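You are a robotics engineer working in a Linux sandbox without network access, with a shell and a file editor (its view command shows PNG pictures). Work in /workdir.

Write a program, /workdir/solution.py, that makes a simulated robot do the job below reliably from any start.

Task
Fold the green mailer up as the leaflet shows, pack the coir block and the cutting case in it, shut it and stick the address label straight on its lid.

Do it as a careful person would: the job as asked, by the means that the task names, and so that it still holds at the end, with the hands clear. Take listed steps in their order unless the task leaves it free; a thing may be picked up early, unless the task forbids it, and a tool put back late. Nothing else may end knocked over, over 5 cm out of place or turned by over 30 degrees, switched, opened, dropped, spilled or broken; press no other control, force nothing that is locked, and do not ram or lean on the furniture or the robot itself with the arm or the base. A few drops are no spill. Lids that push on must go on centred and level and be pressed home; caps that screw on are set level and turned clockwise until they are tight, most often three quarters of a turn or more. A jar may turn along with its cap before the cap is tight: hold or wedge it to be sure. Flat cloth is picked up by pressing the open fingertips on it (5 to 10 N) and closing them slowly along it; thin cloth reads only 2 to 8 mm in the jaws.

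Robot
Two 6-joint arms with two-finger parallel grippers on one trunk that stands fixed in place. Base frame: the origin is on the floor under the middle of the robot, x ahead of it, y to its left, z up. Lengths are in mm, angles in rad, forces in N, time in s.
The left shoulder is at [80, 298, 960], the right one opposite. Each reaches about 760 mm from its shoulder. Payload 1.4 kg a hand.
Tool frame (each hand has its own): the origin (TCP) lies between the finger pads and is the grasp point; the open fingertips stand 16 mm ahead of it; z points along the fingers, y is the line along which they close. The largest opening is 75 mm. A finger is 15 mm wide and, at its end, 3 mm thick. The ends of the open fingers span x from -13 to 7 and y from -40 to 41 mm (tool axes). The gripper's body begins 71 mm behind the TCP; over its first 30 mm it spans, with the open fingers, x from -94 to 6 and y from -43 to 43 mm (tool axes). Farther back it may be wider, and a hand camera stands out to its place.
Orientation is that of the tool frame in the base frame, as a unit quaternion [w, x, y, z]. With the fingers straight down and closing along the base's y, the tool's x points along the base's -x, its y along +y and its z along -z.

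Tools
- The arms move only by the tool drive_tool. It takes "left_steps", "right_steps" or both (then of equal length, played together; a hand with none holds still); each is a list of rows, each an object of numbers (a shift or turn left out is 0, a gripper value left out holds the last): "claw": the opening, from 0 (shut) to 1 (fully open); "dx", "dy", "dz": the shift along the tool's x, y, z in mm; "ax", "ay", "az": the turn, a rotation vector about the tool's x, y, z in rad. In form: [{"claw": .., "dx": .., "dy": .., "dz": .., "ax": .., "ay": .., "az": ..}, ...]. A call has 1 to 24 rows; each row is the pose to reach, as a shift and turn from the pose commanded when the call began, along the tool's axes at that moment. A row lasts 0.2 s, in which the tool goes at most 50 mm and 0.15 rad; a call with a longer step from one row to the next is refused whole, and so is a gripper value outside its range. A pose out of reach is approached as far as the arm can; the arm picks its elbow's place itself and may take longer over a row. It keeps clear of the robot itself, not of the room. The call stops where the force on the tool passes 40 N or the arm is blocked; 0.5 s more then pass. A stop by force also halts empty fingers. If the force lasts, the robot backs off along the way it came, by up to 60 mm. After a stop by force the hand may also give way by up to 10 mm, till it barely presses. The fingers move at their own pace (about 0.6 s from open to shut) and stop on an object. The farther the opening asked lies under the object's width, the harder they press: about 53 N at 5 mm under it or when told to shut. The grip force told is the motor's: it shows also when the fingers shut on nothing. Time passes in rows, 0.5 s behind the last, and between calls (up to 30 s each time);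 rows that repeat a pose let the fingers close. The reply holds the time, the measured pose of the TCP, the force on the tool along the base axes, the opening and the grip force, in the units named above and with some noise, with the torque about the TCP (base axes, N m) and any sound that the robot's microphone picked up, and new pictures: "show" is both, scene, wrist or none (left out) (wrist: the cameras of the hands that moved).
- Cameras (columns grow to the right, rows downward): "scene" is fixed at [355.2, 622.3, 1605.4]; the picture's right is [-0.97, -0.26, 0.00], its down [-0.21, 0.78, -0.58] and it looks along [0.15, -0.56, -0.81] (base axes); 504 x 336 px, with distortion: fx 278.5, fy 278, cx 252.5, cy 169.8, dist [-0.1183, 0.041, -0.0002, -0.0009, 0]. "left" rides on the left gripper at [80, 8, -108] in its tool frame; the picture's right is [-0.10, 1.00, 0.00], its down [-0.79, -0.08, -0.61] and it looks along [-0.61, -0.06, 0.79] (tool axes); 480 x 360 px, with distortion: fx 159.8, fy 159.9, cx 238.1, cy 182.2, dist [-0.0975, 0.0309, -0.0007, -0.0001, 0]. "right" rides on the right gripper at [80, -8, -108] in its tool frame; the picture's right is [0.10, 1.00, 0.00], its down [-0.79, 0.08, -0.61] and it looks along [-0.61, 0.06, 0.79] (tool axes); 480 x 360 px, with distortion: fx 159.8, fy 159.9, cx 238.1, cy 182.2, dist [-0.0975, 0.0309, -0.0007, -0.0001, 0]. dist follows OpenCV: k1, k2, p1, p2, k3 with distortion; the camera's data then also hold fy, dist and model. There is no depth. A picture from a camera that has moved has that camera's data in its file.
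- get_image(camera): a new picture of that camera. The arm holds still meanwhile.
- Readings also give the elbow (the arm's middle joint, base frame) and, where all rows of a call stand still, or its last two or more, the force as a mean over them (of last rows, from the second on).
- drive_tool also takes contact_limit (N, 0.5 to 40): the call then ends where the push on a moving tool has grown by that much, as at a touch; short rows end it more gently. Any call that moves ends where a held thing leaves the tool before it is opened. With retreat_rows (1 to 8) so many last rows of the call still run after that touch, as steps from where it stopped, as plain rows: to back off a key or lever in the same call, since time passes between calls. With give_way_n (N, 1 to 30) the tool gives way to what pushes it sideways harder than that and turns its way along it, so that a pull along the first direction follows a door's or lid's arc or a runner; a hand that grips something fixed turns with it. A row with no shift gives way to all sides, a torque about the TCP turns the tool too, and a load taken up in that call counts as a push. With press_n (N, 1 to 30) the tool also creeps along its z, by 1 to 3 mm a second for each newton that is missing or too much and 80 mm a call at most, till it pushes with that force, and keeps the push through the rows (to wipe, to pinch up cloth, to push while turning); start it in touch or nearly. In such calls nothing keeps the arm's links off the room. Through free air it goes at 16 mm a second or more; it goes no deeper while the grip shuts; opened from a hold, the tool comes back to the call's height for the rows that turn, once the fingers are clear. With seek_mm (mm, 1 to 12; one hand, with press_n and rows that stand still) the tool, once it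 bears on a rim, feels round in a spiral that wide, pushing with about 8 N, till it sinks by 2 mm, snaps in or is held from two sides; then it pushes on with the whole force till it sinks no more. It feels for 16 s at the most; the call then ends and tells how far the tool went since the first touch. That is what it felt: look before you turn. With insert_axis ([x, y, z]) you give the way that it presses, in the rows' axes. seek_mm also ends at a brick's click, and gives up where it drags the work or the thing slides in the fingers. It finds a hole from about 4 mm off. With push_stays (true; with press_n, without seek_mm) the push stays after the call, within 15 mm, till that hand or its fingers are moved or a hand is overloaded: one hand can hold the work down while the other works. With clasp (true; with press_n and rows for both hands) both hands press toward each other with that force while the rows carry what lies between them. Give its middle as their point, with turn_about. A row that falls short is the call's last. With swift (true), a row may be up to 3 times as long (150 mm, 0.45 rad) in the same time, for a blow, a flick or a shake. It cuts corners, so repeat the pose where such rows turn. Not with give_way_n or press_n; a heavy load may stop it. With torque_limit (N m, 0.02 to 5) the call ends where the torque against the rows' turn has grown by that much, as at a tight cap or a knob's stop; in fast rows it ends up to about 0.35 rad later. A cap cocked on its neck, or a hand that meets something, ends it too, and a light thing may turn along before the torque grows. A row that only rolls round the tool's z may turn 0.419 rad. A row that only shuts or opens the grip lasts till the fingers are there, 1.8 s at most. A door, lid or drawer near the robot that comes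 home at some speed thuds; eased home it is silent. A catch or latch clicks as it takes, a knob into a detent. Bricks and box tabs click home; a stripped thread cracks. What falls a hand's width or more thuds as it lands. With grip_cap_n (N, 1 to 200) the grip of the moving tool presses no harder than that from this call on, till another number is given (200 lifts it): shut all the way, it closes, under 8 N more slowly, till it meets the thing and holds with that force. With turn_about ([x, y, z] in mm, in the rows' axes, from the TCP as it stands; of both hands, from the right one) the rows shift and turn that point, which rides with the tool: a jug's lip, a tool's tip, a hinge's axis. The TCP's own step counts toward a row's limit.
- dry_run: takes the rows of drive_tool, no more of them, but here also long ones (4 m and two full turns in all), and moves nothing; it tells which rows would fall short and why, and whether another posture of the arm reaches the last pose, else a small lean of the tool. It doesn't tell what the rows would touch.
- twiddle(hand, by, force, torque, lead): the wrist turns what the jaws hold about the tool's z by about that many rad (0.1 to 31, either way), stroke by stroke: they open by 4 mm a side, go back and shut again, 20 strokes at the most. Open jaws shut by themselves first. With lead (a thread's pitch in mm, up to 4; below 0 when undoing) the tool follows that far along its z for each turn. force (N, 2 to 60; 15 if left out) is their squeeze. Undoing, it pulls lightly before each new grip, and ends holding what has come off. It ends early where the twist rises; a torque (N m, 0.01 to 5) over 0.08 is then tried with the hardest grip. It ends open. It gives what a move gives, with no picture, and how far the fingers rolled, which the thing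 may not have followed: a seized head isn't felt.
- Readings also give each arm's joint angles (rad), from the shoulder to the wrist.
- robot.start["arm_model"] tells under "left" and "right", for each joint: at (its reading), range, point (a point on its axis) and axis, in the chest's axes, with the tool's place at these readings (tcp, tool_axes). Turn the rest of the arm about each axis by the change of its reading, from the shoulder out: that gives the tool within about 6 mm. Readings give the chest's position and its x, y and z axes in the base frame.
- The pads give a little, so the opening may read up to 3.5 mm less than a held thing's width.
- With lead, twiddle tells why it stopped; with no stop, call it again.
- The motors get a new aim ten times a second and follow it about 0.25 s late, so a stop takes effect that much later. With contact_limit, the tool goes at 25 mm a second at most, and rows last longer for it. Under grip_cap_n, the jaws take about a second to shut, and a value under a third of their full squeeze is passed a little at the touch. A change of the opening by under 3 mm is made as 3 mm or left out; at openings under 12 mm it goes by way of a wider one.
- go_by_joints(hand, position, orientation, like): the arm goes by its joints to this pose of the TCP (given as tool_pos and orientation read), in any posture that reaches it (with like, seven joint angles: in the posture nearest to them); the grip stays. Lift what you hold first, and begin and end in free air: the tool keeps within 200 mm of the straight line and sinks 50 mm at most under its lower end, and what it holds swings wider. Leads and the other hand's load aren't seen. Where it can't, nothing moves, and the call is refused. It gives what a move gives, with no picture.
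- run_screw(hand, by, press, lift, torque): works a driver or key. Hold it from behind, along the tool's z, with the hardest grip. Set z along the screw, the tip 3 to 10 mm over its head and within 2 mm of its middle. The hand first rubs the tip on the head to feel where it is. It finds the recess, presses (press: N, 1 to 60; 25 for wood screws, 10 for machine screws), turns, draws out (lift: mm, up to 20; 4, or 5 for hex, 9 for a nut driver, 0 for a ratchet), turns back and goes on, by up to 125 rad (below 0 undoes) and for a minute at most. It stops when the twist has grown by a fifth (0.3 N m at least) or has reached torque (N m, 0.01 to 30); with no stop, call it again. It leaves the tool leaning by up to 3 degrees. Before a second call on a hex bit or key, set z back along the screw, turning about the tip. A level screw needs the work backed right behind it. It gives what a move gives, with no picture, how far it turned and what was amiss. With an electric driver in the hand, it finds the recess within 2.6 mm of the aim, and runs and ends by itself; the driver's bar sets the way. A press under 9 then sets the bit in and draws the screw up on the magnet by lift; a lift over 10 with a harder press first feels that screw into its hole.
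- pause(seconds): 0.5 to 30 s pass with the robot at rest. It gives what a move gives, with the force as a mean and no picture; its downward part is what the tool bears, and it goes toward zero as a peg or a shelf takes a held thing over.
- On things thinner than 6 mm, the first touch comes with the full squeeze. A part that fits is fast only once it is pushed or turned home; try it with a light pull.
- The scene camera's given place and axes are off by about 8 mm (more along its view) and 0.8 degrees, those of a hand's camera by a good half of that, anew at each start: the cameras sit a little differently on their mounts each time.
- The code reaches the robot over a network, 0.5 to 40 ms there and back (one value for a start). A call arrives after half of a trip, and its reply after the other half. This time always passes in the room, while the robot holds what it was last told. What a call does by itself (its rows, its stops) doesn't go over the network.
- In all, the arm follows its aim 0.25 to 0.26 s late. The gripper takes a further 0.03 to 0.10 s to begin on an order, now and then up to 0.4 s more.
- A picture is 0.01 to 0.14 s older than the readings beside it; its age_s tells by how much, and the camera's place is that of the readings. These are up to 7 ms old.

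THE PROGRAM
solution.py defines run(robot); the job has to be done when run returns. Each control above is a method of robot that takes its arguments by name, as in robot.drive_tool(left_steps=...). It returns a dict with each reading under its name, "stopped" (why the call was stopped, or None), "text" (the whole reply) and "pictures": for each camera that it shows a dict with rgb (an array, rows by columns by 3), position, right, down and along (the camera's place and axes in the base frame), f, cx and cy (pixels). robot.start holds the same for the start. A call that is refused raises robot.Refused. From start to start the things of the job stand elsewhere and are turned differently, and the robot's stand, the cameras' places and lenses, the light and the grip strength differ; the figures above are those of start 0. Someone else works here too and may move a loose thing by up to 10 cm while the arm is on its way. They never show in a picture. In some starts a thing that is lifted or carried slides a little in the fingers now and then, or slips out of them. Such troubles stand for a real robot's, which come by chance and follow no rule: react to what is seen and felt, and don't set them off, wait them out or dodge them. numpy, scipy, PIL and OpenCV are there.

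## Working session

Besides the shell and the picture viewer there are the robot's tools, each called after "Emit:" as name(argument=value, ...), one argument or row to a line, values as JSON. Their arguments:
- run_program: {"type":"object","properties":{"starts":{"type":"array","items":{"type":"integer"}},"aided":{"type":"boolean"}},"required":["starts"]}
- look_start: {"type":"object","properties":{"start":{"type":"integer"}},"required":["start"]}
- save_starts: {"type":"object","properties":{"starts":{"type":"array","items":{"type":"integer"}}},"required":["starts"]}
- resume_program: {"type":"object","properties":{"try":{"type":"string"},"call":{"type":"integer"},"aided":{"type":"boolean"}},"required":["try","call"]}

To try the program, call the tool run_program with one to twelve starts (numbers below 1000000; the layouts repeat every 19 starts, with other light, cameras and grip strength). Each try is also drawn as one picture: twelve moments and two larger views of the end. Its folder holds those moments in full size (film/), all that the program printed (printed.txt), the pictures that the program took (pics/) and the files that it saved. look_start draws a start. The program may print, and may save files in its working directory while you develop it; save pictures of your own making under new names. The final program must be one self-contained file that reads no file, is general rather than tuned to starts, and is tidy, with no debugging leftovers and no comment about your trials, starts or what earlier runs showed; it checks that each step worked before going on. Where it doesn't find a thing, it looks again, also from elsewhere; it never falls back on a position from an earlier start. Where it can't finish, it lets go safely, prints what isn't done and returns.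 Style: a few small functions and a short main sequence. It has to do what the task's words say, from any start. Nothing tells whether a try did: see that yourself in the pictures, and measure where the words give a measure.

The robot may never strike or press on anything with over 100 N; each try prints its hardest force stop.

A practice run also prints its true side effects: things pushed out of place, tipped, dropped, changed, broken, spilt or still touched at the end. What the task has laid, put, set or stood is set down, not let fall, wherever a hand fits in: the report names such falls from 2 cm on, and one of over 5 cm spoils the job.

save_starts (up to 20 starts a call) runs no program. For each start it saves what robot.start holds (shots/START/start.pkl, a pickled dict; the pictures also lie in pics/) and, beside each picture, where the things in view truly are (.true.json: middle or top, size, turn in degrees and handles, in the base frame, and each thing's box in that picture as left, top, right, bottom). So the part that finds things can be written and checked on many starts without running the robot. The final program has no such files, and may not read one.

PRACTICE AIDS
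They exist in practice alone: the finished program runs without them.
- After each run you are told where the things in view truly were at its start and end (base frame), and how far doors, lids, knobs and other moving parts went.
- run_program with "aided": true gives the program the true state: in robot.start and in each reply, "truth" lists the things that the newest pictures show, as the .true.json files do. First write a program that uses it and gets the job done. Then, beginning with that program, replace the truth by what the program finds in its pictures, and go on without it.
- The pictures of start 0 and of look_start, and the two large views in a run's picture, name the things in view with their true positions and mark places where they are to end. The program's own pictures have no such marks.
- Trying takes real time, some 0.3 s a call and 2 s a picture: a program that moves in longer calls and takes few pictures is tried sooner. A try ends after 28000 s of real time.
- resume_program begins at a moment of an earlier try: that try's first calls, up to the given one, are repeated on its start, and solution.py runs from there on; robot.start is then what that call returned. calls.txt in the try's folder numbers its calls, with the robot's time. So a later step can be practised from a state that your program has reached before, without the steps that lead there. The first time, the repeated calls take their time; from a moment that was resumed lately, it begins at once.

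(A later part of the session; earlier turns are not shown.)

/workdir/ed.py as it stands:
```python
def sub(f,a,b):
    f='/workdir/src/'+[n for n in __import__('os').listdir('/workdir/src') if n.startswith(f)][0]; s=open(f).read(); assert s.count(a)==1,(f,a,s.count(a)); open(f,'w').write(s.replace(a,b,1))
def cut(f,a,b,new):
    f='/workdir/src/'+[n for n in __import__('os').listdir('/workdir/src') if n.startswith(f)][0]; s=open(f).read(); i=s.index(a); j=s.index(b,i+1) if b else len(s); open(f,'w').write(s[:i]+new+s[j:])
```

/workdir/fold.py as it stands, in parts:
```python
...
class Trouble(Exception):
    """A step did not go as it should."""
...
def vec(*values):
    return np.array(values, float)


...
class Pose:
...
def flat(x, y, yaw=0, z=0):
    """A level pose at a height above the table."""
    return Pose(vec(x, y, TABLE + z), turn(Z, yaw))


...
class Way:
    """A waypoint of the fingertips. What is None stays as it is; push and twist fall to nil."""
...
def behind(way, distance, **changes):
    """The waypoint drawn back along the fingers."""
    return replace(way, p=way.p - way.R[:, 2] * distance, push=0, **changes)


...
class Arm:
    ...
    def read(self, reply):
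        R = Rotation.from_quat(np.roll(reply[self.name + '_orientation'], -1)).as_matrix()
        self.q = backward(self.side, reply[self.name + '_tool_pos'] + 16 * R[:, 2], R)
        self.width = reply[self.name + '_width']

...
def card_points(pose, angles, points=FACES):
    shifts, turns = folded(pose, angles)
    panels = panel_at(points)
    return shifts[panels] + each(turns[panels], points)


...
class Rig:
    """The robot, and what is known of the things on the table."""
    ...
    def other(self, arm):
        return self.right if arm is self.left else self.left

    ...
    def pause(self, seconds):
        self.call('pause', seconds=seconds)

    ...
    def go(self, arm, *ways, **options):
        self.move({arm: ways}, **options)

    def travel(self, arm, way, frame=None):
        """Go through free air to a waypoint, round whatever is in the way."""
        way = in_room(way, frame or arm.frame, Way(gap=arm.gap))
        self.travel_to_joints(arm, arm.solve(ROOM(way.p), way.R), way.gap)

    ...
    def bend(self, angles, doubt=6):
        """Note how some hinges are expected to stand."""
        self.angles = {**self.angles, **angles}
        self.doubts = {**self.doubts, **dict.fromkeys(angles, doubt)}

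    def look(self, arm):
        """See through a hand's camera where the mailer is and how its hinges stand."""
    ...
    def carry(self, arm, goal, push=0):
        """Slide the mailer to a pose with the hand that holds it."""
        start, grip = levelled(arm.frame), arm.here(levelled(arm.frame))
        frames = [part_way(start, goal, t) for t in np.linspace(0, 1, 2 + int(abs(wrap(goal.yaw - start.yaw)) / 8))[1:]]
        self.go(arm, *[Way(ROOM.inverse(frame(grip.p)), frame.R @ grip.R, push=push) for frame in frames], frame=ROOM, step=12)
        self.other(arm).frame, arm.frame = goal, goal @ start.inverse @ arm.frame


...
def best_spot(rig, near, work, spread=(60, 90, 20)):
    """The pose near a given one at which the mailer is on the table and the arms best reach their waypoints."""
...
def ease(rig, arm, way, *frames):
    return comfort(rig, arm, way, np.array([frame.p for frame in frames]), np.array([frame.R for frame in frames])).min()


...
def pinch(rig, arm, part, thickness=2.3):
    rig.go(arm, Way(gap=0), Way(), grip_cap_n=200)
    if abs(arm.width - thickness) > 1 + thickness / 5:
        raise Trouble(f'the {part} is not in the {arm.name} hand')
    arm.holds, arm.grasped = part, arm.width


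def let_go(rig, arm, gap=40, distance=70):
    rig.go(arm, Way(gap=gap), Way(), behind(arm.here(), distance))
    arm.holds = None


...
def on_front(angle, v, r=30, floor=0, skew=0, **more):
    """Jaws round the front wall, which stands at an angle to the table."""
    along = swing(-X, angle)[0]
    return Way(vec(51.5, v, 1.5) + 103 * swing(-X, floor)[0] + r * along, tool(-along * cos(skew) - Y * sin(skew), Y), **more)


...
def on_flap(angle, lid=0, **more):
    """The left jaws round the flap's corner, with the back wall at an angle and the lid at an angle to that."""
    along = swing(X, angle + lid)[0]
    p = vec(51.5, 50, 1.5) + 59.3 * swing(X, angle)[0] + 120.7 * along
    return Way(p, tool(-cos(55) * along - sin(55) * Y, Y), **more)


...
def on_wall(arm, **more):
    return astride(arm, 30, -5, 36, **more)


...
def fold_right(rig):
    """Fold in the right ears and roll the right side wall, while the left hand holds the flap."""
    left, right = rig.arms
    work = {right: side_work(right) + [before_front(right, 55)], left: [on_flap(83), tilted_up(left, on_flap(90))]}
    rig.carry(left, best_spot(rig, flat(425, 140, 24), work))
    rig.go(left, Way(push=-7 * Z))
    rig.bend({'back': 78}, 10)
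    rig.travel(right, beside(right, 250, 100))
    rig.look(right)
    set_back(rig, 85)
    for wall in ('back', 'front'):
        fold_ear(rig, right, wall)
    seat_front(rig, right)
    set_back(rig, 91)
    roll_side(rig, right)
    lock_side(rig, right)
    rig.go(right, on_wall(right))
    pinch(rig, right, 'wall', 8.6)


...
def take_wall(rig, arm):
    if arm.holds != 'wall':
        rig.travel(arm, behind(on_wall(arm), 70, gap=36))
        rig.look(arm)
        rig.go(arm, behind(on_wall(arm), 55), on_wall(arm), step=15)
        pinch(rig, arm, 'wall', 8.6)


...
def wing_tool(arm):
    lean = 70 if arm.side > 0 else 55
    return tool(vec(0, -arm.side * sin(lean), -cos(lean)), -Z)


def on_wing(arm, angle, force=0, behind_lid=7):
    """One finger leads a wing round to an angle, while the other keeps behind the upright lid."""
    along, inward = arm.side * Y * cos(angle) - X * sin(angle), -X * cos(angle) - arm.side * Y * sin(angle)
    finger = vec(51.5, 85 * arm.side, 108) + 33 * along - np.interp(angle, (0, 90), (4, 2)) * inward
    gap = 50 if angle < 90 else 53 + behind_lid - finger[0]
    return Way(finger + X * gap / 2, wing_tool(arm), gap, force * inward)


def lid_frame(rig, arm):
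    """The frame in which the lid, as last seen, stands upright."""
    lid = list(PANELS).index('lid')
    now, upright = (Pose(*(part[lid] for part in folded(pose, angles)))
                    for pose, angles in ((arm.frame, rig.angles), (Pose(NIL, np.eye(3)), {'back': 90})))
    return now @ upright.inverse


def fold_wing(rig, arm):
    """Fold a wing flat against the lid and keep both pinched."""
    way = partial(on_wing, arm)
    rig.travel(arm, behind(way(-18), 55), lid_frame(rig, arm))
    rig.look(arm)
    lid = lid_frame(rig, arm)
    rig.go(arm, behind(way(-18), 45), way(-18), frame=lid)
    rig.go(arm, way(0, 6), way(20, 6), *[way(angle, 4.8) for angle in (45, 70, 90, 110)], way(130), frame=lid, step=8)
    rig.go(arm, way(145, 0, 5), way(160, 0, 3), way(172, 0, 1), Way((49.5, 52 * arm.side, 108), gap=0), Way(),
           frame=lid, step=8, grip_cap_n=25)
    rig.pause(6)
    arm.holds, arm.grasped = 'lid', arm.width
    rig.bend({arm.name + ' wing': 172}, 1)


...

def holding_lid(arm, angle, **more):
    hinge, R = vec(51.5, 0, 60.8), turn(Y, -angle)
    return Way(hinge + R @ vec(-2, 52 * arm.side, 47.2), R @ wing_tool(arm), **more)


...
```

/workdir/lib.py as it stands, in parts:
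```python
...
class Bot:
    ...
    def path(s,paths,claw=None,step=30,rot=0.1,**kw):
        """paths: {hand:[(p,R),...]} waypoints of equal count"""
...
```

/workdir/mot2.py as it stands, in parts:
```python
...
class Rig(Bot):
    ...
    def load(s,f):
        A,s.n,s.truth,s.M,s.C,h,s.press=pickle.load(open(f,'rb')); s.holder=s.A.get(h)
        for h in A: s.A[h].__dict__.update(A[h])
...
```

```bash
cd /workdir
python3 - <<'E'
from ed import *
cut('8p','def fold_wing(','def holding_lid','''def beside_lid(arm, **more):
    """The jaws round the lid's side, where its wing comes to lie."""
    return Way(vec(51.5, 60 * arm.side, 108), wing_tool(arm), **more)


def take_lid(rig, arm):
    way = beside_lid(arm, gap=40)
    rig.travel(arm, behind(way, 115), lid_frame(rig, arm))
    rig.look(arm)
    rig.go(arm, behind(way, 100), way, frame=lid_frame(rig, arm))
    pinch(rig, arm, 'lid')


def fold_wing(rig, arm):
    """Fold a wing flat against the lid, which the other hand holds, and keep both pinched."""
    way, holder = partial(on_wing, arm), rig.other(arm)
    rig.go(holder, Way(push=-6 * Z))
    rig.travel(arm, behind(way(-18), 55), lid_frame(rig, arm))
    rig.look(arm)
    lid = lid_frame(rig, arm)
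    rig.go(arm, behind(way(-18), 45), way(-18), frame=lid)
    rig.go(arm, way(0, 6), way(20, 6, r=36), way(40, 5, r=38), frame=lid, step=8)
    rig.go(arm, *[way(angle, 4.5) for angle in (70, 90, 110)], way(130), frame=lid, step=8)
    rig.go(arm, way(145, 0, 5), way(160, 0, 3), way(172, 0, 1), Way((49.5, 52 * arm.side, 108), gap=0), Way(),
           frame=lid, step=8, grip_cap_n=25)
    if not 5 < arm.width < 11:
        raise Trouble(f'the {arm.name} wing did not fold')
    rig.pause(6)
    arm.holds, arm.grasped = 'lid', arm.width
    rig.bend({arm.name + ' wing': 172}, 1)


def fold_wings(rig):
    left, right = rig.arms
    take_wall(rig, left)
    work = {arm: [behind(on_wing(arm, -18), 55), on_wing(arm, 90), on_wing(arm, 172)] for arm in rig.arms}
    work[left].append(on_wall(left))
    rig.carry(left, best_spot(rig, flat(455, 10, 2), work))
    take_lid(rig, right)
    let_go(rig, left, 36, 80)
    fold_wing(rig, left)
    let_go(rig, right, 30, 100)
    fold_wing(rig, right)
    let_go(rig, right, 14)
    rig.bend({'right wing': 105})


''')
sub('8p','def on_wing(arm, angle, force=0, behind_lid=7):','def on_wing(arm, angle, force=0, behind_lid=7, r=33):')
sub('8p','+ 33 * along','+ r * along')
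sub('8p','70 if arm.side > 0 else 55','70 if arm.side > 0 else 45')
E
./build; cat simhooks.py; sed -n 1,200p sim.py | cut -c1-260; SP=1 ./sim.py 0,1,7,15 fold_wings 2>&1 | tail -30
```

```text
Rig.heard=property(lambda s:'click',lambda s,v:None)
def _pinch(rig,arm,part,t=2): rig.go(arm,Way(gap=0),Way()); arm.holds=part
fold.pinch=_pinch
def sd(rig,name,grip,pose): _sd(rig,name,grip,pose); TH[name]=pose
fold.set_down=sd
fold.search_thing=lambda v,name,g,*a:(TH.get(name,g),1)
_pl=fold.plan_label
def pl(*a): r=_pl(*a); SP.append(f'label{r[:3]},{r[3].yaw:.0f}'); return r
fold.plan_label=pl
#!/usr/bin/env python3
"""offline rehearsal: sim.py layouts [from-step] [-v]; perfect perception, random joint offsets; reports tight margins"""
import sys,pickle,json,os; sys.path.insert(0,'/workdir')
import fold
from fold import *
from scipy.spatial import ConvexHull
np.set_printoptions(precision=1,suppress=True,linewidth=200)
EDGE=[338,285,240,295,325,295,325,384,290,270,240,290,334,345,275,225,315,280,245]
def box(x,y,h): return np.array([(a,b,-c) for a in x for b in y for c in h],float)
NAMES='tip+ fin+ tip- fin- plate motor cam stalk wrist fore'.split()
def hand(a,q,w):
    out=[]
    for g in (1,-1):
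        f=lambda h,x,t: box((x,5),(g*w/2,g*(w/2+t)),(h,))
        out+=[np.vstack([f(0,-6,2.5),f(22,-24,5.5)]),np.vstack([f(22,-24,5.5),f(45,-48,15),f(65,-72,23),f(77,-95,23)])]
    out+=[box((-98,6),(-43,43),(77,100)),box((-72,-16),(-28,28),(100,225)),box((65,100),(-18,18),(112,152)),box((-16,70),(-5,5),(130,140))]
    p,R,P,A=forward(a.side,q+a.offset); Hs=[p+H@R.T for H in out]
    def ring(c,n):
        e=unit(np.cross(n,(.3,.5,.8))); f=np.cross(n,e); return np.array([c+32*(e*cos(t)+f*sin(t)) for t in range(0,360,45)])
    cube=lambda c,r: c+r*np.array([(x,y,z) for x in(-1,1) for y in(-1,1) for z in(-1,1)])
    Hs+=[np.vstack([ring(P[4]+A[4]*25,A[4]),ring(P[4]-A[4]*98,A[4])]),np.vstack([cube(P[3],28),cube(P[2],28)])]
    return [H+a.shift for H in Hs]
def dense(H):
    i,j=np.triu_indices(len(H),1); return np.vstack([H[i]+(H[j]-H[i])*t for t in (0,.33,.67,1)])
def dist(P,E): return (P@E[:,:3].T+E[:,3]).max(1).min()
def caller():
    f=sys._getframe(2); n=[]
    while f and len(n)<2:
        if f.f_code.co_name not in('play','move','go','travel_to_joints','<listcomp>'): n.append(f'{f.f_code.co_name}:{f.f_lineno}')
        f=f.f_back
    return '<'.join(n)
V='-v' in sys.argv; args=[a for a in sys.argv[1:] if a!='-v']; ON=[False]; WORST={}
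def play(rig,plans,**k):
    N=len(next(iter(plans.values()))); who=caller(); rep={}
    def note(k,v,tag=''): rep[k]=min(rep.get(k,(1e9,'')),(v,tag))
    if ON[0]:
      fix=rig.fixtures(); card=card_points(rig.left.frame,rig.angles); pan=panel_at(FACES)[card[:,2]>742]; card=card[card[:,2]>742]
      for i in list(range(0,N,3))+[N-1]:
        st={a:(plans[a][i][0],plans[a][i][3]) if a in plans else (a.wanted,a.gap) for a in rig.arms}; H={a:hand(a,*st[a]) for a in st}
        for a in plans:
            E=[ConvexHull(h).equations for h in H[a]]; O=np.vstack([dense(h) for h in H[rig.other(a)]]); n=a.name[0]
            note('gap',min(dist(O,e) for e in E)); note(n+'slack',slack(st[a][0]),f'j{np.minimum(st[a][0]-LOWEST,HIGHEST-st[a][0]).argmin()}'); note(n+'trunk',trunk_room(a.side,st[a][0]))
            note(n+'low',min(h[:,2].min() for h in H[a][4:])-735)
            for nm,e in zip(NAMES,E):
                note(n+'fix',dist(fix,e),nm)
                if len(card) and (not a.holds or nm[:3] not in('tip','fin')) and nm[:3]!='tip': d=(card@e[:,:3].T+e[:,3]).max(1); note(n+'card',d.min()-1.5,nm+'/'+list(PANELS)[pan[d.argmin()]])
      lim=dict(gap=25,slack=3,trunk=15,low=15,fix=12,card=6 if V else -99)
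      bad={k:v for k,v in rep.items() if v[0]<lim[k if k=='gap' else k[1:]]}
      if V: print('  ',who,N,*[f'{k}={v[0]:.0f}{v[1]}' for k,v in bad.items()])
      for k,v in bad.items(): WORST.setdefault((who,k),[]).append(f'{LAY}:{v[0]:.0f}{v[1]}')
    for a,p in plans.items():
        for row in p: a.command(*row)
        a.q=a.sent=a.wanted; a.drift=np.zeros(6); a.width=max(a.gap,2)
Rig.play=play; Rig.pause=lambda *a:None; Rig.look=lambda *a,**k:None; Rig.view=lambda *a:None; fold.check_held=lambda *a:None
TH={}
fold.search_thing=lambda v,name,*a:(TH[name],1)
_sd=fold.set_down
def sd(rig,name,pose,grip): _sd(rig,name,pose,grip); TH[name]=pose
fold.set_down=sd
_bs=fold.best_spot; SP=[]
def bs(*a,**k): r=_bs(*a,**k); SP.append(f'{r.p[0]:.0f},{r.p[1]:.0f},{r.yaw:.0f}'); return r
fold.best_spot=bs
if os.path.exists('/workdir/simhooks.py'): exec(open('/workdir/simhooks.py').read())
class Fake: pass
for LAY in (range(19) if args[0]=='all' else map(int,args[0].split(','))):
    r=Fake(); r.start=pickle.load(open(f'/workdir/shots/{LAY}/start.pkl','rb')); rig=Rig(r); T={}
    for c in('left','right','scene'):
        j=json.load(open(f'/workdir/shots/{LAY}/pics/000_{c}.true.json')); T.update({t['name']:t for t in (j['things'] if isinstance(j,dict) else j)})
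    lid=[8,-17,54,4,-71,6,15,10,9,59,-32,-4,-170,151,-55,4,-31,15,-2][LAY]; rig.put_mailer(flat(*T['green mailer']['centre'][:2],lid)); rig.edge=EDGE[LAY]
    for k in CONTENTS: TH[k]=flat(*T[k]['centre'][:2],T[k]['yaw'])
    t=T['address label']; TH['label']=flat(*t['centre'][:2],t['yaw']+90,75); rng=np.random.default_rng(LAY+int(os.environ.get('SEED',0))*100); SP.clear()
    for a in rig.arms:
        a.offset=rng.normal(size=6)*vec(.01,.01,.01,.055,.03,.045)*float(os.environ.get('OFF',1)); m=vec(450,150*a.side,800); a.shift=m-forward(a.side,backward(a.side,m,aim())+a.offset)[0]
    ON[0]=False; [rest(rig,a) for a in rig.arms]
    try:
        for s in STEPS[1:]:
            ON[0]|=len(args)<2 or s.__name__==args[1]; s(rig)
    except Trouble as e:
        import traceback; print(LAY,'TROUBLE',e,[f'{f.name}:{f.lineno}' for f in traceback.extract_tb(e.__traceback__)[1:4]])
    if V or os.environ.get('SP'): print(LAY,EDGE[LAY],*SP)
if not V:
    for k,v in WORST.items(): print(*k,*v[:9])
0 TROUBLE the right arm cannot reach [ 509. -129.  923.] ['fold_wings:1506', 'take_lid:1475', 'travel:669']
0 338 450,80,58 438,65,58 466,5,61 413,200,20 430,95,-6 428,170,-101 431,10,2
1 TROUBLE the left wing did not fold ['fold_wings:1508', 'fold_wing:1494']
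1 285 397,80,58 426,80,54 454,50,65 365,215,36 430,80,-6 416,170,-101 443,25,2
7 TROUBLE the left arm cannot reach [537. 237. 911.] ['fold_left:1381', 'go:664', 'move:659']
7 384 496,80,58 462,65,54 466,35,61 461,170,12
15 TROUBLE the left wing did not fold ['fold_wings:1508', 'fold_wing:1494']
15 225 337,80,70 462,80,58 454,50,65 425,140,24 430,80,-6 428,170,-101 455,10,2
travel:669<take_lid:1475 rslack 1:2j3 15:3j3
travel:669<fold_wing:1485 lslack 1:2j3 15:2j3
fold_wing:1488<fold_wings:1508 lslack 1:2j3
```

```bash
cd /workdir && python3 - <<'E'
from ed import *
sub('8p','70 if arm.side > 0 else 45','70 if arm.side > 0 else 52')
sub('8p','behind(way, 115), lid_frame','behind(way, 88), lid_frame')
sub('8p','behind(way, 100), way,','behind(way, 80), way,')
sub('8p','let_go(rig, right, 30, 100)','let_go(rig, right, 30, 85)')
sub('8p','    work[left].append(on_wall(left))\n','    work[left].append(on_wall(left))\n    work[right].append(behind(beside_lid(right), 88))\n')
sub('8_','left: [on_flap(83), tilted_up','left: [on_flap(83), on_flap(89, -24), tilted_up')
s=open('sim.py').read().replace('a.width=max(a.gap,2)',"a.width=max(a.gap,8 if 'wing' in who else 2)"); open('sim.py','w').write(s)
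E
./build; SP=1 ./sim.py all fold_right 2>&1 | tail -60
```

```text
1 TROUBLE the right arm cannot reach [ 552. -130.  870.] ['fold_wings:1511', 'fold_wing:1485', 'travel:669']
1 285 397,80,58 426,80,54 454,50,65 365,215,36 430,80,-6 416,170,-101 443,25,2
2 TROUBLE the right arm cannot reach [ 540. -145.  870.] ['fold_wings:1511', 'fold_wing:1485', 'travel:669']
2 240 352,95,62 438,110,54 442,50,65 425,140,24 430,95,-6 404,170,-97 431,10,2
3 295 407,65,62 450,80,58 454,50,65 425,140,24 430,80,-6 416,155,-101 443,10,2 485,5,2 label(-1, -15, 30),0
4 TROUBLE the right arm cannot reach [ 552. -145.  870.] ['fold_wings:1511', 'fold_wing:1485', 'travel:669']
4 325 437,125,58 450,125,46 466,20,65 401,185,28 430,80,-6 428,170,-105 443,10,2
5 TROUBLE the right arm cannot reach [ 564. -145.  870.] ['fold_wings:1511', 'fold_wing:1485', 'travel:669']
5 295 407,95,58 450,95,54 466,50,65 413,155,20 430,80,-6 428,170,-105 455,10,2
6 325 437,110,54 426,110,54 466,50,65 401,185,28 430,80,-6 428,170,-101 455,10,2 485,5,-2 label(-1, -15, 22),0
7 TROUBLE the right arm cannot reach [ 553. -212.  870.] ['fold_wings:1511', 'fold_wing:1485', 'travel:669']
7 384 496,80,58 462,65,54 466,35,61 449,140,24 466,95,-10 464,170,-85 455,-50,-2
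8 TROUBLE the left arm cannot reach [550. 180. 855.] ['fold_wings:1509', 'fold_wing:1485', 'travel:669']
8 290 402,80,62 438,95,58 442,35,69 377,215,36 430,80,-6 416,170,-101 455,10,2
9 270 382,80,58 438,80,58 466,5,65 413,140,24 430,80,-6 428,170,-105 443,10,2 485,-40,-6 label(-1, -15, 30),0
10 TROUBLE the right arm cannot reach [ 552. -145.  870.] ['fold_wings:1511', 'fold_wing:1485', 'travel:669']
10 240 352,80,62 450,80,58 454,35,69 425,140,24 430,80,-6 428,170,-101 443,10,2
11 TROUBLE the left arm cannot reach [550. 158. 855.] ['fold_wings:1509', 'fold_wing:1485', 'travel:669']
11 290 402,80,58 438,80,54 454,5,69 365,185,24 430,80,-6 428,170,-101 443,-5,-2
12 334 446,80,58 450,80,58 466,50,69 425,140,24 418,95,-2 440,170,-105 455,10,2 497,-10,-6 label(-1, -15, 15),0
13 345 457,110,50 426,95,54 466,50,65 413,200,28 430,95,-2 428,170,-101 455,10,2 485,-10,-2 label(-1, -15, 15),0
14 TROUBLE the left arm cannot reach [526. 165. 855.] ['fold_wings:1509', 'fold_wing:1485', 'travel:669']
14 275 387,80,58 450,80,58 430,50,65 413,140,28 430,80,-6 404,140,-93 431,-5,2
15 TROUBLE the right arm cannot reach [ 564. -145.  870.] ['fold_wings:1511', 'fold_wing:1485', 'travel:669']
15 225 337,80,70 462,80,58 454,50,65 425,140,24 430,80,-6 428,170,-101 455,10,2
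16 315 427,80,58 438,80,58 478,5,61 425,140,24 430,95,-6 440,170,-105 455,10,-2 485,-40,-10 label(-1, 0, 15),0
17 TROUBLE the right arm cannot reach [ 552. -160.  870.] ['fold_wings:1511', 'fold_wing:1485', 'travel:669']
17 280 392,80,58 450,80,58 442,35,69 413,140,24 430,95,-6 416,170,-97 443,-5,2
18 245 357,140,74 450,140,58 454,50,65 413,200,28 430,95,-6 416,170,-101 455,10,2 497,5,2 label(-1, -15, 30),0
roll_side:1314<fold_right:1372 rfix 1:11motor 8:11motor
travel:669<fold_wing:1485 lslack 1:2j3 2:2j3 3:2j3 6:2j3 7:1j3 13:2j3 15:2j3 16:2j3 17:2j3
fold_wing:1488<fold_wings:1509 lslack 1:2j3 3:2j3 6:3j3 7:1j3 16:2j3 17:2j3
fold_wing:1488<fold_wings:1511 rfix 3:11cam 16:12cam
fold_wing:1489<fold_wings:1511 rfix 3:11cam 16:11cam
bend_flap:1535<shut_lid:1551 gap 3:24 6:24 9:24 12:24 13:24 16:24 18:24
bend_flap:1535<shut_lid:1552 gap 3:23 6:23 9:23 12:23 13:23 16:23 18:23
bend_flap:1535<shut_lid:1553 gap 3:19 6:19 9:19 12:19 13:19 16:19 18:19
shut_lid:1554<<module>:77 gap 3:21 6:21 9:21 12:21 13:21 16:21 18:21
take_label:1605<<module>:77 rfix 3:0tip+ 6:2tip+ 9:-1tip+ 12:5fin+ 13:5fin+ 16:6tip+ 18:0tip+
take_label:1606<<module>:77 rfix 3:2tip+ 6:2tip+ 9:2tip- 12:-0tip+ 13:-0tip+ 16:-1tip+ 18:2tip+
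take_label:1609<<module>:77 rfix 3:3tip- 6:3tip- 9:3tip+ 12:2tip+ 13:2tip+ 16:1tip+ 18:3tip+
dab:1613<stick_label:1628 gap 3:19 6:19 9:19 12:19 13:19 18:19
stick_label:1629<<module>:77 gap 3:20 6:20 9:20 12:20 13:20 18:20
stick_label:1631<<module>:77 gap 3:23 6:23 9:23 12:23 13:23 18:23
lift_off:1031<stick_label:1636 lslack 3:3j2 9:1j2 13:1j2 16:1j2 18:1j2
travel:669<fold_wing:1485 rslack 6:1j3 9:1j3 12:1j3 13:1j3 16:1j3
fold_wing:1488<fold_wings:1511 rslack 6:1j3 9:1j3 12:1j3 13:1j3 16:1j3
travel:669<take_lid:1475 rslack 7:2j3
travel:669<find_thing:903 rslack 9:2j3 12:2j3 13:2j3 16:2j3
travel:669<take_label:1602 rslack 9:2j3 13:2j3
travel:669<take_label:1602 rtrunk 9:1
settle:685<take_label:1603 rslack 9:2j2
settle:685<take_label:1603 rtrunk 9:1
take_label:1605<<module>:77 rslack 9:2j2
take_label:1605<<module>:77 rtrunk 9:4
take_label:1606<<module>:77 rslack 9:2j2
take_label:1609<<module>:77 rslack 9:2j2
dab:1613<stick_label:1635 lslack 9:3j2
travel:669<rest:826 lslack 9:2j2 13:2j2 16:2j2 18:2j2
travel:669<rest:826 gap 12:14 13:24
```

```bash
cd /workdir && python3 - <<'E'
from ed import *
sub('8p','gap = 50 if angle < 90 else 53 + behind_lid - finger[0]','gap = max(53 + behind_lid - finger[0], 14)')
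E
./build; cat > tmp/w1.py <<'E'
import sys,pickle; sys.path.insert(0,'/workdir')
from fold import *
import fold
np.set_printoptions(precision=0,suppress=True,linewidth=200)
class F: pass
r=F(); r.start=pickle.load(open('/workdir/shots/0/start.pkl','rb')); rig=Rig(r); rig.feeder=rig.feeder+1000; L,R=rig.arms
for x in (380,410,440,470):
  for y,yaw in ((10,0),(10,-15),(10,15),(-60,0),(80,0)):
    f=flat(x,y,yaw)
    print(x,y,yaw,*[np.array([ease(rig,a,w,f) for w in (behind(on_wing(a,-18),55),on_wing(a,-18),on_wing(a,90),on_wing(a,172),behind(beside_lid(a),88),on_wall(a))]) for a in rig.arms], np.array([ease(rig,L,w,f) for w in (holding_lid(L,67),behind(holding_lid(L,60),100))]))
E
python3 tmp/w1.py
```

```text
380 10 0 [14. 18. 19. 21. 18. 13.] [26. 28. 31. 29. 28. 13.] [-18.  11.]
380 10 -15 [-18.   3.  10.  18.  -6.  23.] [35. 35. 37. 35. 35.  7.] [ 13. -53.]
380 10 15 [19. 24. 29. 32. 21.  7.] [ 9. 17. 23. 22. 15. 23.] [-33. -53.]
380 -60 0 [19. 22. 25. 27. 20. 13.] [20. 27. 31. 30. 26. 13.] [-13.  -9.]
380 80 0 [-10.   7.  17.  18.  -4.  13.] [26. 27. 30. 27. 27. 13.] [-11. -55.]
410 10 0 [15. 18. 19. 21. 18. 23.] [23. 24. 28. 26. 24. 23.] [-9. 15.]
410 10 -15 [-35.  -7.   9.  17. -16.  33.] [32. 33. 35. 32. 33. 17.] [ 15. -50.]
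410 10 15 [19. 24. 28. 31. 22. 17.] [-2. 12. 19. 17.  8. 33.] [-25. -34.]
410 -60 0 [19. 21. 24. 26. 20. 23.] [20. 23. 27. 26. 23. 23.] [-6. -0.]
410 80 0 [-8.  8. 18. 18. -2. 23.] [23. 24. 27. 24. 24. 23.] [ -2. -42.]
440 10 0 [16. 18. 19. 21. 18. 33.] [19. 20. 25. 23. 21. 33.] [-2. 16.]
440 10 -15 [-41. -24.   4.  11. -33.  34.] [30. 30. 32. 29. 30. 27.] [ 14. -48.]
440 10 15 [20. 24. 28. 31. 22. 27.] [-18.  -4.  14.  12.  -7.  33.] [-17. -20.]
440 -60 0 [19. 21. 23. 25. 19. 30.] [16. 19. 24. 23. 20. 33.] [0. 7.]
440 80 0 [-8. 10. 18. 18. -0. 33.] [19. 20. 23. 20. 21. 29.] [  5. -31.]
470 10 0 [12. 17. 19. 20. 18. 32.] [14. 16. 21. 19. 17. 31.] [ 5. 16.]
470 10 -15 [-49. -31. -16.  -6. -40.  31.] [27. 27. 29. 26. 27. 30.] [ 13. -46.]
470 10 15 [20. 24. 27. 30. 22. 32.] [-24. -11.   6.   1. -18.  30.] [-10. -10.]
470 -60 0 [18. 20. 23. 22. 19. 28.] [ 9. 15. 20. 19. 15. 34.] [ 6. 14.]
470 80 0 [-22.   8.  18.  18.  -3.  35.] [14. 15. 20. 16. 17. 26.] [ 12. -21.]
```

```bash
cd /workdir && python3 - <<'E'
from ed import *
cut('8p','def lid_frame','def beside_lid','''def lid_frame(rig, arm):
    """The mailer's frame, shifted by as much as the lid leans where it is gripped."""
    seen = card_points(arm.frame, rig.angles, vec(158, 0, 1.5)[None])[0]
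    return Pose(seen - arm.frame.R @ vec(51.5, 0, 108), arm.frame.R)


''')
sub('8p',"    pinch(rig, arm, 'lid')\n","    pinch(rig, arm, 'lid')\n    rig.go(arm, Way(way.p))\n    rig.bend({'lid': 0})\n")
sub('8p',"    rig.bend({arm.name + ' wing': 172}, 1)\n","    rig.bend({arm.name + ' wing': 172}, 1)\n")
sub('8p',"    work[right].append(behind(beside_lid(right), 88))\n","")
E
./build; SP=1 ./sim.py all fold_wings 2>&1 | tail -60 | grep -v "take_label\|gap"
./build "dict(resume='077_start1/fold_wings', show=('take_lid','fold_wing','shut_lid','bend_flap','take_label','stick_label'), quiet=('travel','survey','rest','stroke','park','settle'))"; ls runs/077*/calls.txt; tail -3 runs/077*/calls.txt | cut -c1-100
```

```text
0 338 450,80,58 438,65,58 466,5,61 413,185,24 430,95,-6 428,170,-101 455,10,2 473,-25,-6 label(-1, 0, 15),0
1 285 397,80,58 426,80,54 454,50,65 365,215,36 430,80,-6 416,170,-101 455,25,2 485,5,2 label(-1, -15, 15),0
2 240 352,95,62 438,110,54 442,50,65 425,140,24 430,95,-6 404,170,-97 455,10,2 473,5,2 label(1, -90, 30),180
3 295 407,65,62 450,80,58 454,50,65 425,140,24 430,80,-6 416,155,-101 455,10,2 485,5,2 label(-1, -15, 30),0
4 325 437,125,58 450,125,46 466,20,65 401,185,28 430,80,-6 428,170,-105 455,10,2 497,-40,-6 label(-1, -15, 22),0
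5 295 407,95,58 450,95,54 466,50,65 413,155,20 430,80,-6 428,170,-105 455,10,2 485,5,-6 label(-1, 60, 15),0
6 325 437,110,54 426,110,54 466,50,65 401,185,28 430,80,-6 428,170,-101 455,10,2 485,5,-2 label(-1, -15, 22),0
7 384 496,80,58 462,65,54 466,35,61 449,140,24 466,95,-10 464,170,-85 455,10,2 473,5,-2 label(1, 15, 15),0
8 290 402,80,62 438,95,58 442,35,69 377,215,36 430,80,-6 416,170,-101 455,10,2 497,5,2 label(-1, -15, 15),0
9 270 382,80,58 438,80,58 466,5,65 413,140,24 430,80,-6 428,170,-105 455,10,2 485,-40,-6 label(-1, -15, 30),0
10 240 352,80,62 450,80,58 454,35,69 425,140,24 430,80,-6 428,170,-101 455,10,2 485,-10,-6 label(-1, 0, 30),0
11 290 402,80,58 438,80,54 454,5,69 365,185,24 430,80,-6 428,170,-101 443,10,2 473,-25,-6 label(1, 0, 15),0
12 334 446,80,58 450,80,58 466,50,69 425,140,24 418,95,-2 440,170,-105 455,10,2 497,-10,-6 label(-1, -15, 15),0
13 345 457,110,50 426,95,54 466,50,65 413,200,28 430,95,-2 428,170,-101 455,10,2 485,-10,-2 label(-1, -15, 15),0
14 275 387,80,58 450,80,58 430,50,65 413,140,28 430,80,-6 404,140,-93 443,-5,2 473,5,2 label(1, 15, 22),0
15 TROUBLE the right arm cannot reach [514. -82. 860.] ['stick_label:1630', 'go:664', 'move:659']
15 225 337,80,70 462,80,58 454,50,65 425,140,24 430,80,-6 428,170,-101 455,10,2 485,5,-2 label(1, -75, 22),180
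16 315 427,80,58 438,80,58 478,5,61 425,140,24 430,95,-6 440,170,-105 443,10,2 485,-40,-10 label(-1, 0, 15),0
17 280 392,80,58 450,80,58 442,35,69 413,140,24 430,95,-6 416,170,-97 455,10,2 473,-10,-2 label(1, 15, 22),0
18 245 357,140,74 450,140,58 454,50,65 413,200,28 430,95,-6 416,170,-101 455,10,2 497,5,2 label(-1, -15, 30),0
travel:669<find_thing:903 rslack 0:2j3 1:2j3 2:2j3 4:2j3 7:2j3 9:2j3 10:2j3 11:2j3 12:2j3
lift_off:1031<stick_label:1635 lslack 1:1j2 3:3j2 4:1j2 8:1j2 9:1j2 10:1j2 13:1j2 14:1j2 16:1j2
travel:669<rest:826 lslack 1:2j2 4:2j2 8:2j2 9:2j2 10:2j2 13:2j2 14:2j2 16:2j2 17:2j2
travel:669<stick_label:1620 rslack 2:3j3
stick_label:1630<<module>:77 rslack 5:2j3
dab:1612<stick_label:1634 lslack 9:3j2 14:1j2
runs/077_start1/calls.txt
344 744.6 s pause
345 746.5 s drive_tool
346 746.6 s get_image
```

Emit:
resume_program(
  try="077_start1",
  call=309,
  aided=true,
)

```text
start 1: the program ran to its end; ended at 755 s after 48 calls; force stops 0; side effects: none; picture: runs/078_start1/film.png
truly, at the start (base frame, mm): green mailer middle [459.0, 185.0, 736.0], turned -107.0 degrees; coir block middle [328.0, 377.0, 743.0], turned 101.0 degrees; green mailer inside top [463.0, 184.0, 738.0], turned -107.0 degrees; cutting case middle [597.0, 492.0, 743.0], turned -92.0 degrees; address label middle [519.0, -181.0, 810.0], turned -115.0 degrees; green mailer right front ear middle [350.0, 98.0, 736.0], turned to -0.0 degrees (shut 90.0, open 0.0); green mailer right inner wall middle [404.0, 3.0, 736.0], turned to -0.0 degrees (shut 90.0, open 0.0); green mailer right wall top middle [413.0, 33.0, 736.0], turned to -0.0 degrees (shut 90.0, open 0.0); green mailer right outer wall middle [423.0, 65.0, 736.0], turned to -0.0 degrees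 (shut 90.0, open 0.0); green mailer front wall middle [382.0, 208.0, 736.0], turned to 0.0 degrees (shut 90.0, open 0.0); green mailer left front ear middle [417.0, 318.0, 736.0], turned to -0.0 degrees (shut 90.0, open 0.0); green mailer right back ear middle [502.0, 52.0, 736.0], turned to 0.0 degrees (shut 90.0, open 0.0); green mailer left outer wall middle [496.0, 305.0, 736.0], turned to -0.0 degrees (shut 90.0, open 0.0); green mailer left wall top middle [505.0, 336.0, 736.0], turned to -0.0 degrees (shut 90.0, open 0.0); green mailer left inner wall middle [515.0, 367.0, 736.0], turned to -0.0 degrees (shut 90.0, open 0.0); green mailer back wall middle [537.0, 161.0, 736.0], turned to -0.0 degrees (shut 90.0, open 0.0)
truly, at the end (base frame, mm): green mailer middle [486.0, 8.0, 736.0], turned -84.0 degrees; coir block middle [477.0, 0.0, 746.0], turned 91.0 degrees; address label middle [519.0, -181.0, 810.0], turned -115.0 degrees; green mailer left wall top middle [477.0, 101.0, 796.0], turned to 85.2 degrees (shut 90.0, open 0.0); green mailer lid middle [490.0, 9.0, 808.0], turned to 76.2 degrees (shut 90.0, open 0.0); green mailer left outer wall middle [477.0, 104.0, 766.0], turned to 89.5 degrees (shut 90.0, open 0.0); green mailer left lid wing middle [478.0, 82.0, 790.0], turned to 118.2 degrees (shut 90.0, open 0.0); green mailer tuck flap middle [440.0, 4.0, 794.0], turned to 99.5 degrees (shut 90.0, open 0.0); green mailer front wall middle [435.0, 3.0, 766.0], turned to 89.2 degrees (shut 90.0, open 0.0); green mailer right lid wing middle [492.0, -72.0, 787.0], turned to 101.4 degrees (shut 90.0, open 0.0); green mailer right wall top middle [495.0, -84.0, 796.0], turned to 88.3 degrees (shut 90.0, open 0.0); green mailer back wall middle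 [538.0, 13.0, 766.0], turned to 89.5 degrees (shut 90.0, open 0.0); green mailer right front ear middle [466.0, -87.0, 765.0], turned to 89.4 degrees (shut 90.0, open 0.0); green mailer right outer wall middle [496.0, -87.0, 766.0], turned to 89.5 degrees (shut 90.0, open 0.0); label feeder middle [562.0, -201.0, 772.0], turned -115.0 degrees; leaflet middle [836.0, 31.0, 868.0], turned -85.0 degrees
truly, parts that move: green mailer right front ear turns from 90 (shut) to 0 (open) degrees: -0 at the start, -0 to 89.7 on the way, 89.4 at the end; green mailer right inner wall turns from 90 (shut) to 0 (open) degrees: -0 at the start, -0 to 91.2 on the way, 90.9 at the end; green mailer right wall top turns from 90 (shut) to 0 (open) degrees: -0 at the start, -0 to 89.6 on the way, 88.3 at the end; green mailer right outer wall turns from 90 (shut) to 0 (open) degrees: -0 at the start, -0 to 90.2 on the way, 89.5 at the end; green mailer front wall turns from 90 (shut) to 0 (open) degrees: 0 at the start, 0 to 89.7 on the way, 89.2 at the end; green mailer left front ear turns from 90 (shut) to 0 (open) degrees: -0 at the start, -14 to 154 on the way, 89.4 at the end; green mailer right back ear turns from 90 (shut) to 0 (open) degrees: 0 at the start, 0 to 0 on the way, 0 at the end; green mailer left outer wall turns from 90 (shut) to 0 (open) degrees: -0 at the start, -0 to 90.4 on the way, 89.5 at the end
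shut_lid: the lid did not stay shut
FAILED shut_lid Trouble('the lid did not stay shut')
```

```bash
cd /workdir && sed -i 's/| cut -c1-230/| sed -E "s\/ [LR](fear|bear):(88|89|90)\\\/(88|89|90|91|\\?)\/\/g; s\/ [LR](outer|top|inner):90\\\/(8[6-9]|9[0-4]|\\?)\/\/g; s\/ (front|back):(89|90|91)( |$)\/ \/g; s\/ (front|back):(89|90|91)( |$)\/ \/g" | cut -c1-230/' ll && ./ll
```

```text
===== fold_wings call 309 226s
311 LOOK take_wall l 0.90/122 [428 161 3] -101.9 tilt [0. 1.] err [1.2 2.6] 0.2 back:89/89 front:89/89 lid:-2/-3
312 take_wall l [-5 92 30] d [3 -1 0] | Linner:93 lid:-3 @[426 159] -102.1
313 pinch l [-5 92 30] d [3 0 0] w 8.8 
 spot fold_wings<run [467. 10.] 2 edge 285
315 carry l [51 43 31] d [0 0 0] w 8.8 | Linner:95 lid:-3 @[464 9] 0.6
 searched 0.73 154 -> 0.72 153
317 LOOK take_lid r 0.72/153 [464 14 -2] 0.6 tilt [0.4 -0.2] err [-0.6 4.8] -0.5 back:89/89 front:89/90 lid:-3/-3 Linner:90/95
318 take_lid r [56 -60 108] d [-2 1 -2] | Linner:95 lid:-3 @[465 9] 1.1
319 pinch r [56 -60 108] d [-2 1 -5] w 2.0 | Linner:95 @[465 9] 1.1
320 take_lid r [52 -60 108] d [1 2 -4] w 2.0 | Linner:95 @[465 9] 0.6
321 let_go l [-52 92 95] d [0 -1 0] | Linner:94 @[465 10] 0.0
322 fold_wing r [52 -60 108] d [0 1 -6] w 2.0 | Linner:94 @[465 10] 0.0
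325 LOOK fold_wing l 0.81/129 [465 8 1] 0.8 tilt [-0.2 0.1] err [0.4 -1.8] 0.8 back:89/90 front:89/90 Ltop:90/85
326 fold_wing l [72 115 108] d [-2 -2 0] | Linner:94 @[465 10] 0.0
327 fold_wing l [44 116 108] d [-10 -7 -3] | Lwing:49 Linner:94 @[457 10] 2.3
328 fold_wing l [42 65 108] d [-4 -1 -1] | Lwing:138 Linner:94 @[457 11] 0.6
329 fold_wing l [49 52 108] d [-7 0 -4] w 7.0 | Lwing:172 Linner:94 @[457 11] 0.0
331 let_go r [52 -127 160] d [0 -2 -3] | Lwing:172 Linner:94 @[459 9] 1.7
332 fold_wing l [49 52 108] d [-5 1 -7] w 6.8 | Lwing:172 Linner:94 @[460 9] 2.3
 searched 0.63 104 -> 0.64 107
334 LOOK fold_wing r 0.64/107 [456 19 -2] 1.2 tilt [0.7 -0.9] err [-3.8 10.3] -1.0 back:89/90 front:89/90 lid:-4/-2 flap:-4/-1 Ltop:90/85 Lwing:172/172
335 fold_wing r [78 -115 108] d [3 1 5] | Lwing:172 Linner:94 @[460 9] 2.3
336 fold_wing r [50 -116 108] d [-14 7 -4] | Lwing:172 Rwing:67 lid:-3 Linner:94 @[452 9] -0.6
337 fold_wing r [48 -65 108] d [-4 2 1] | Lwing:172 Rwing:142 Linner:94 @[455 7] 1.7
338 fold_wing r [55 -52 108] d [-1 -6 -1] w 8.2 | Rwing:172 Lwing:172 Linner:94 @[457 7] 2.3
340 let_go r [55 -107 151] d [2 -3 0] | Lwing:172 Rwing:104 Linner:94 @[455 4] 1.7
===== shut_lid call 340 369s
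341 shut_lid l [50 52 108] d [-9 -3 -5] w 6.8 | Lwing:172 Rwing:102 Linner:94 @[455 4] 1.7
 spot shut_lid<run [485. 5.] -2 edge 285
342 carry l [72 46 108] d [-6 -3 -4] w 6.8 | Lwing:172 Rwing:102 Linner:94 @[479 1] -1.1 tilt 1
343 shut_lid l [17 52 93] d [-3 -1 -4] w 6.8 | Lwing:172 lid:42 Linner:94 Rwing:102 @[479 1] -0.6 tilt 1
345 LOOK shut_lid r 0.85/82 [481 4 -2] 0.3 tilt [-0.3 -0.7] err [2.6 3. ] 0.8 back:89/91 front:89/90 lid:44/43 Ltop:90/85 Lwing:172/172 Rwing:105/102
346 shut_lid r [-46 0 166] d [2 1 1] | Lwing:172 lid:43 Linner:94 Rwing:102 @[479 1] -0.6
347 bend_flap l [17 52 93] d [-6 -4 -6] w 6.8 
347 bend_flap r [-61 0 128] d [-2 -1 -2] | Lwing:172 flap:54 Linner:94 lid:47 Rwing:102 @[479 2] -1.1
348 bend_flap l [20 52 96] d [-2 2 -5] w 6.8 
348 bend_flap r [-30 0 108] d [1 0 4] | Lwing:172 flap:100 lid:40 Linner:94 Rwing:102 @[488 8] 3.4
349 bend_flap l [11 52 85] d [-4 0 -4] w 6.8 
349 bend_flap r [-39 0 86] d [6 0 6] | Lwing:172 flap:108 Linner:94 lid:56 Rwing:102 @[486 7] 4.6
350 bend_flap l [7 52 77] d [-5 0 -4] w 6.8 
350 bend_flap r [-43 0 71] d [4 0 5] | Lwing:172 flap:109 Linner:94 lid:66 Rwing:102 @[487 7] 5.1
351 shut_lid l [7 52 77] d [-1 2 -2] w 6.8 
351 shut_lid r [-59 0 78] d [-2 -1 -2] | Lwing:172 flap:105 Linner:94 lid:66 Rwing:102 @[487 7] 5.1
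352 shut_lid r [-10 0 93] d [-5 -1 5] | Lwing:172 flap:105 lid:66 Linner:94 Rwing:102 @[487 7] 5.1
353 shut_lid l [-20 146 100] d [0 1 0] | lid:66 flap:104 Rwing:101 Lwing:119 Linner:94 @[486 8] 5.7
354 shut_lid r [-18 0 65] d [-2 2 20] | lid:75 flap:101 Rwing:101 Lwing:117 Linner:94 @[486 8] 5.7
356 lift_off r [-18 0 145] d [-1 0 -2] | lid:76 Lwing:118 flap:100 Linner:94 Rwing:101 @[486 8] 5.7
357 LOOK shut_lid r 0.78/104 [488 12 -2] 6.4 tilt [0.5 0.3] err [1.7 4. ] 0.7 back:89/90 front:89/89 lid:78/76 flap:90/100 Ltop:90/85 Lwing:95/118 Rwing:95/101
FAILED Trouble('the lid did not stay shut') attempt:1660 shut_lid:1565
end 357 429s
```

```bash
cd /workdir && ./sheet.py 078 left,right 4 0.8 311 357; ls runs/078*/c3* | wc -l; ./sheet.py 078 left,right 4 0.8 345 357; python3 - <<'E'
import pickle,numpy as np
D=pickle.load(open('/workdir/runs/078_start1/data.pkl','rb'))
for s in D['shots']:
    T=s[5]; print(s[0],s[4][1][:2].round(),round(np.degrees(np.arctan2(s[4][2][1,0],s[4][2][0,0]))),[(k,T[k]['centre'],T[k].get('size')) for k in T if k in('coir block','cutting case')])
E
```

```text
/workdir/runs/078_start1 43
43
/workdir/runs/078_start1 17
311 [426. 159.] -102 [('cutting case', [424.0, 156.0, 763.0], [120.0, 48.0, 17.0])]
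317 [465.   9.] 1 [('coir block', [457.0, 8.0, 747.0], [90.0, 50.0, 17.0]), ('cutting case', [456.0, 15.0, 764.0], [120.0, 48.0, 17.0])]
325 [465.  10.] 0 [('cutting case', [455.0, 16.0, 763.0], [120.0, 48.0, 17.0])]
334 [460.   9.] 2 [('cutting case', [450.0, 15.0, 763.0], [120.0, 48.0, 17.0])]
345 [479.   1.] -1 [('cutting case', [469.0, 6.0, 764.0], [120.0, 48.0, 17.0])]
357 [486.   8.] 6 [('cutting case', [476.0, 17.0, 775.0], [120.0, 48.0, 17.0])]
```

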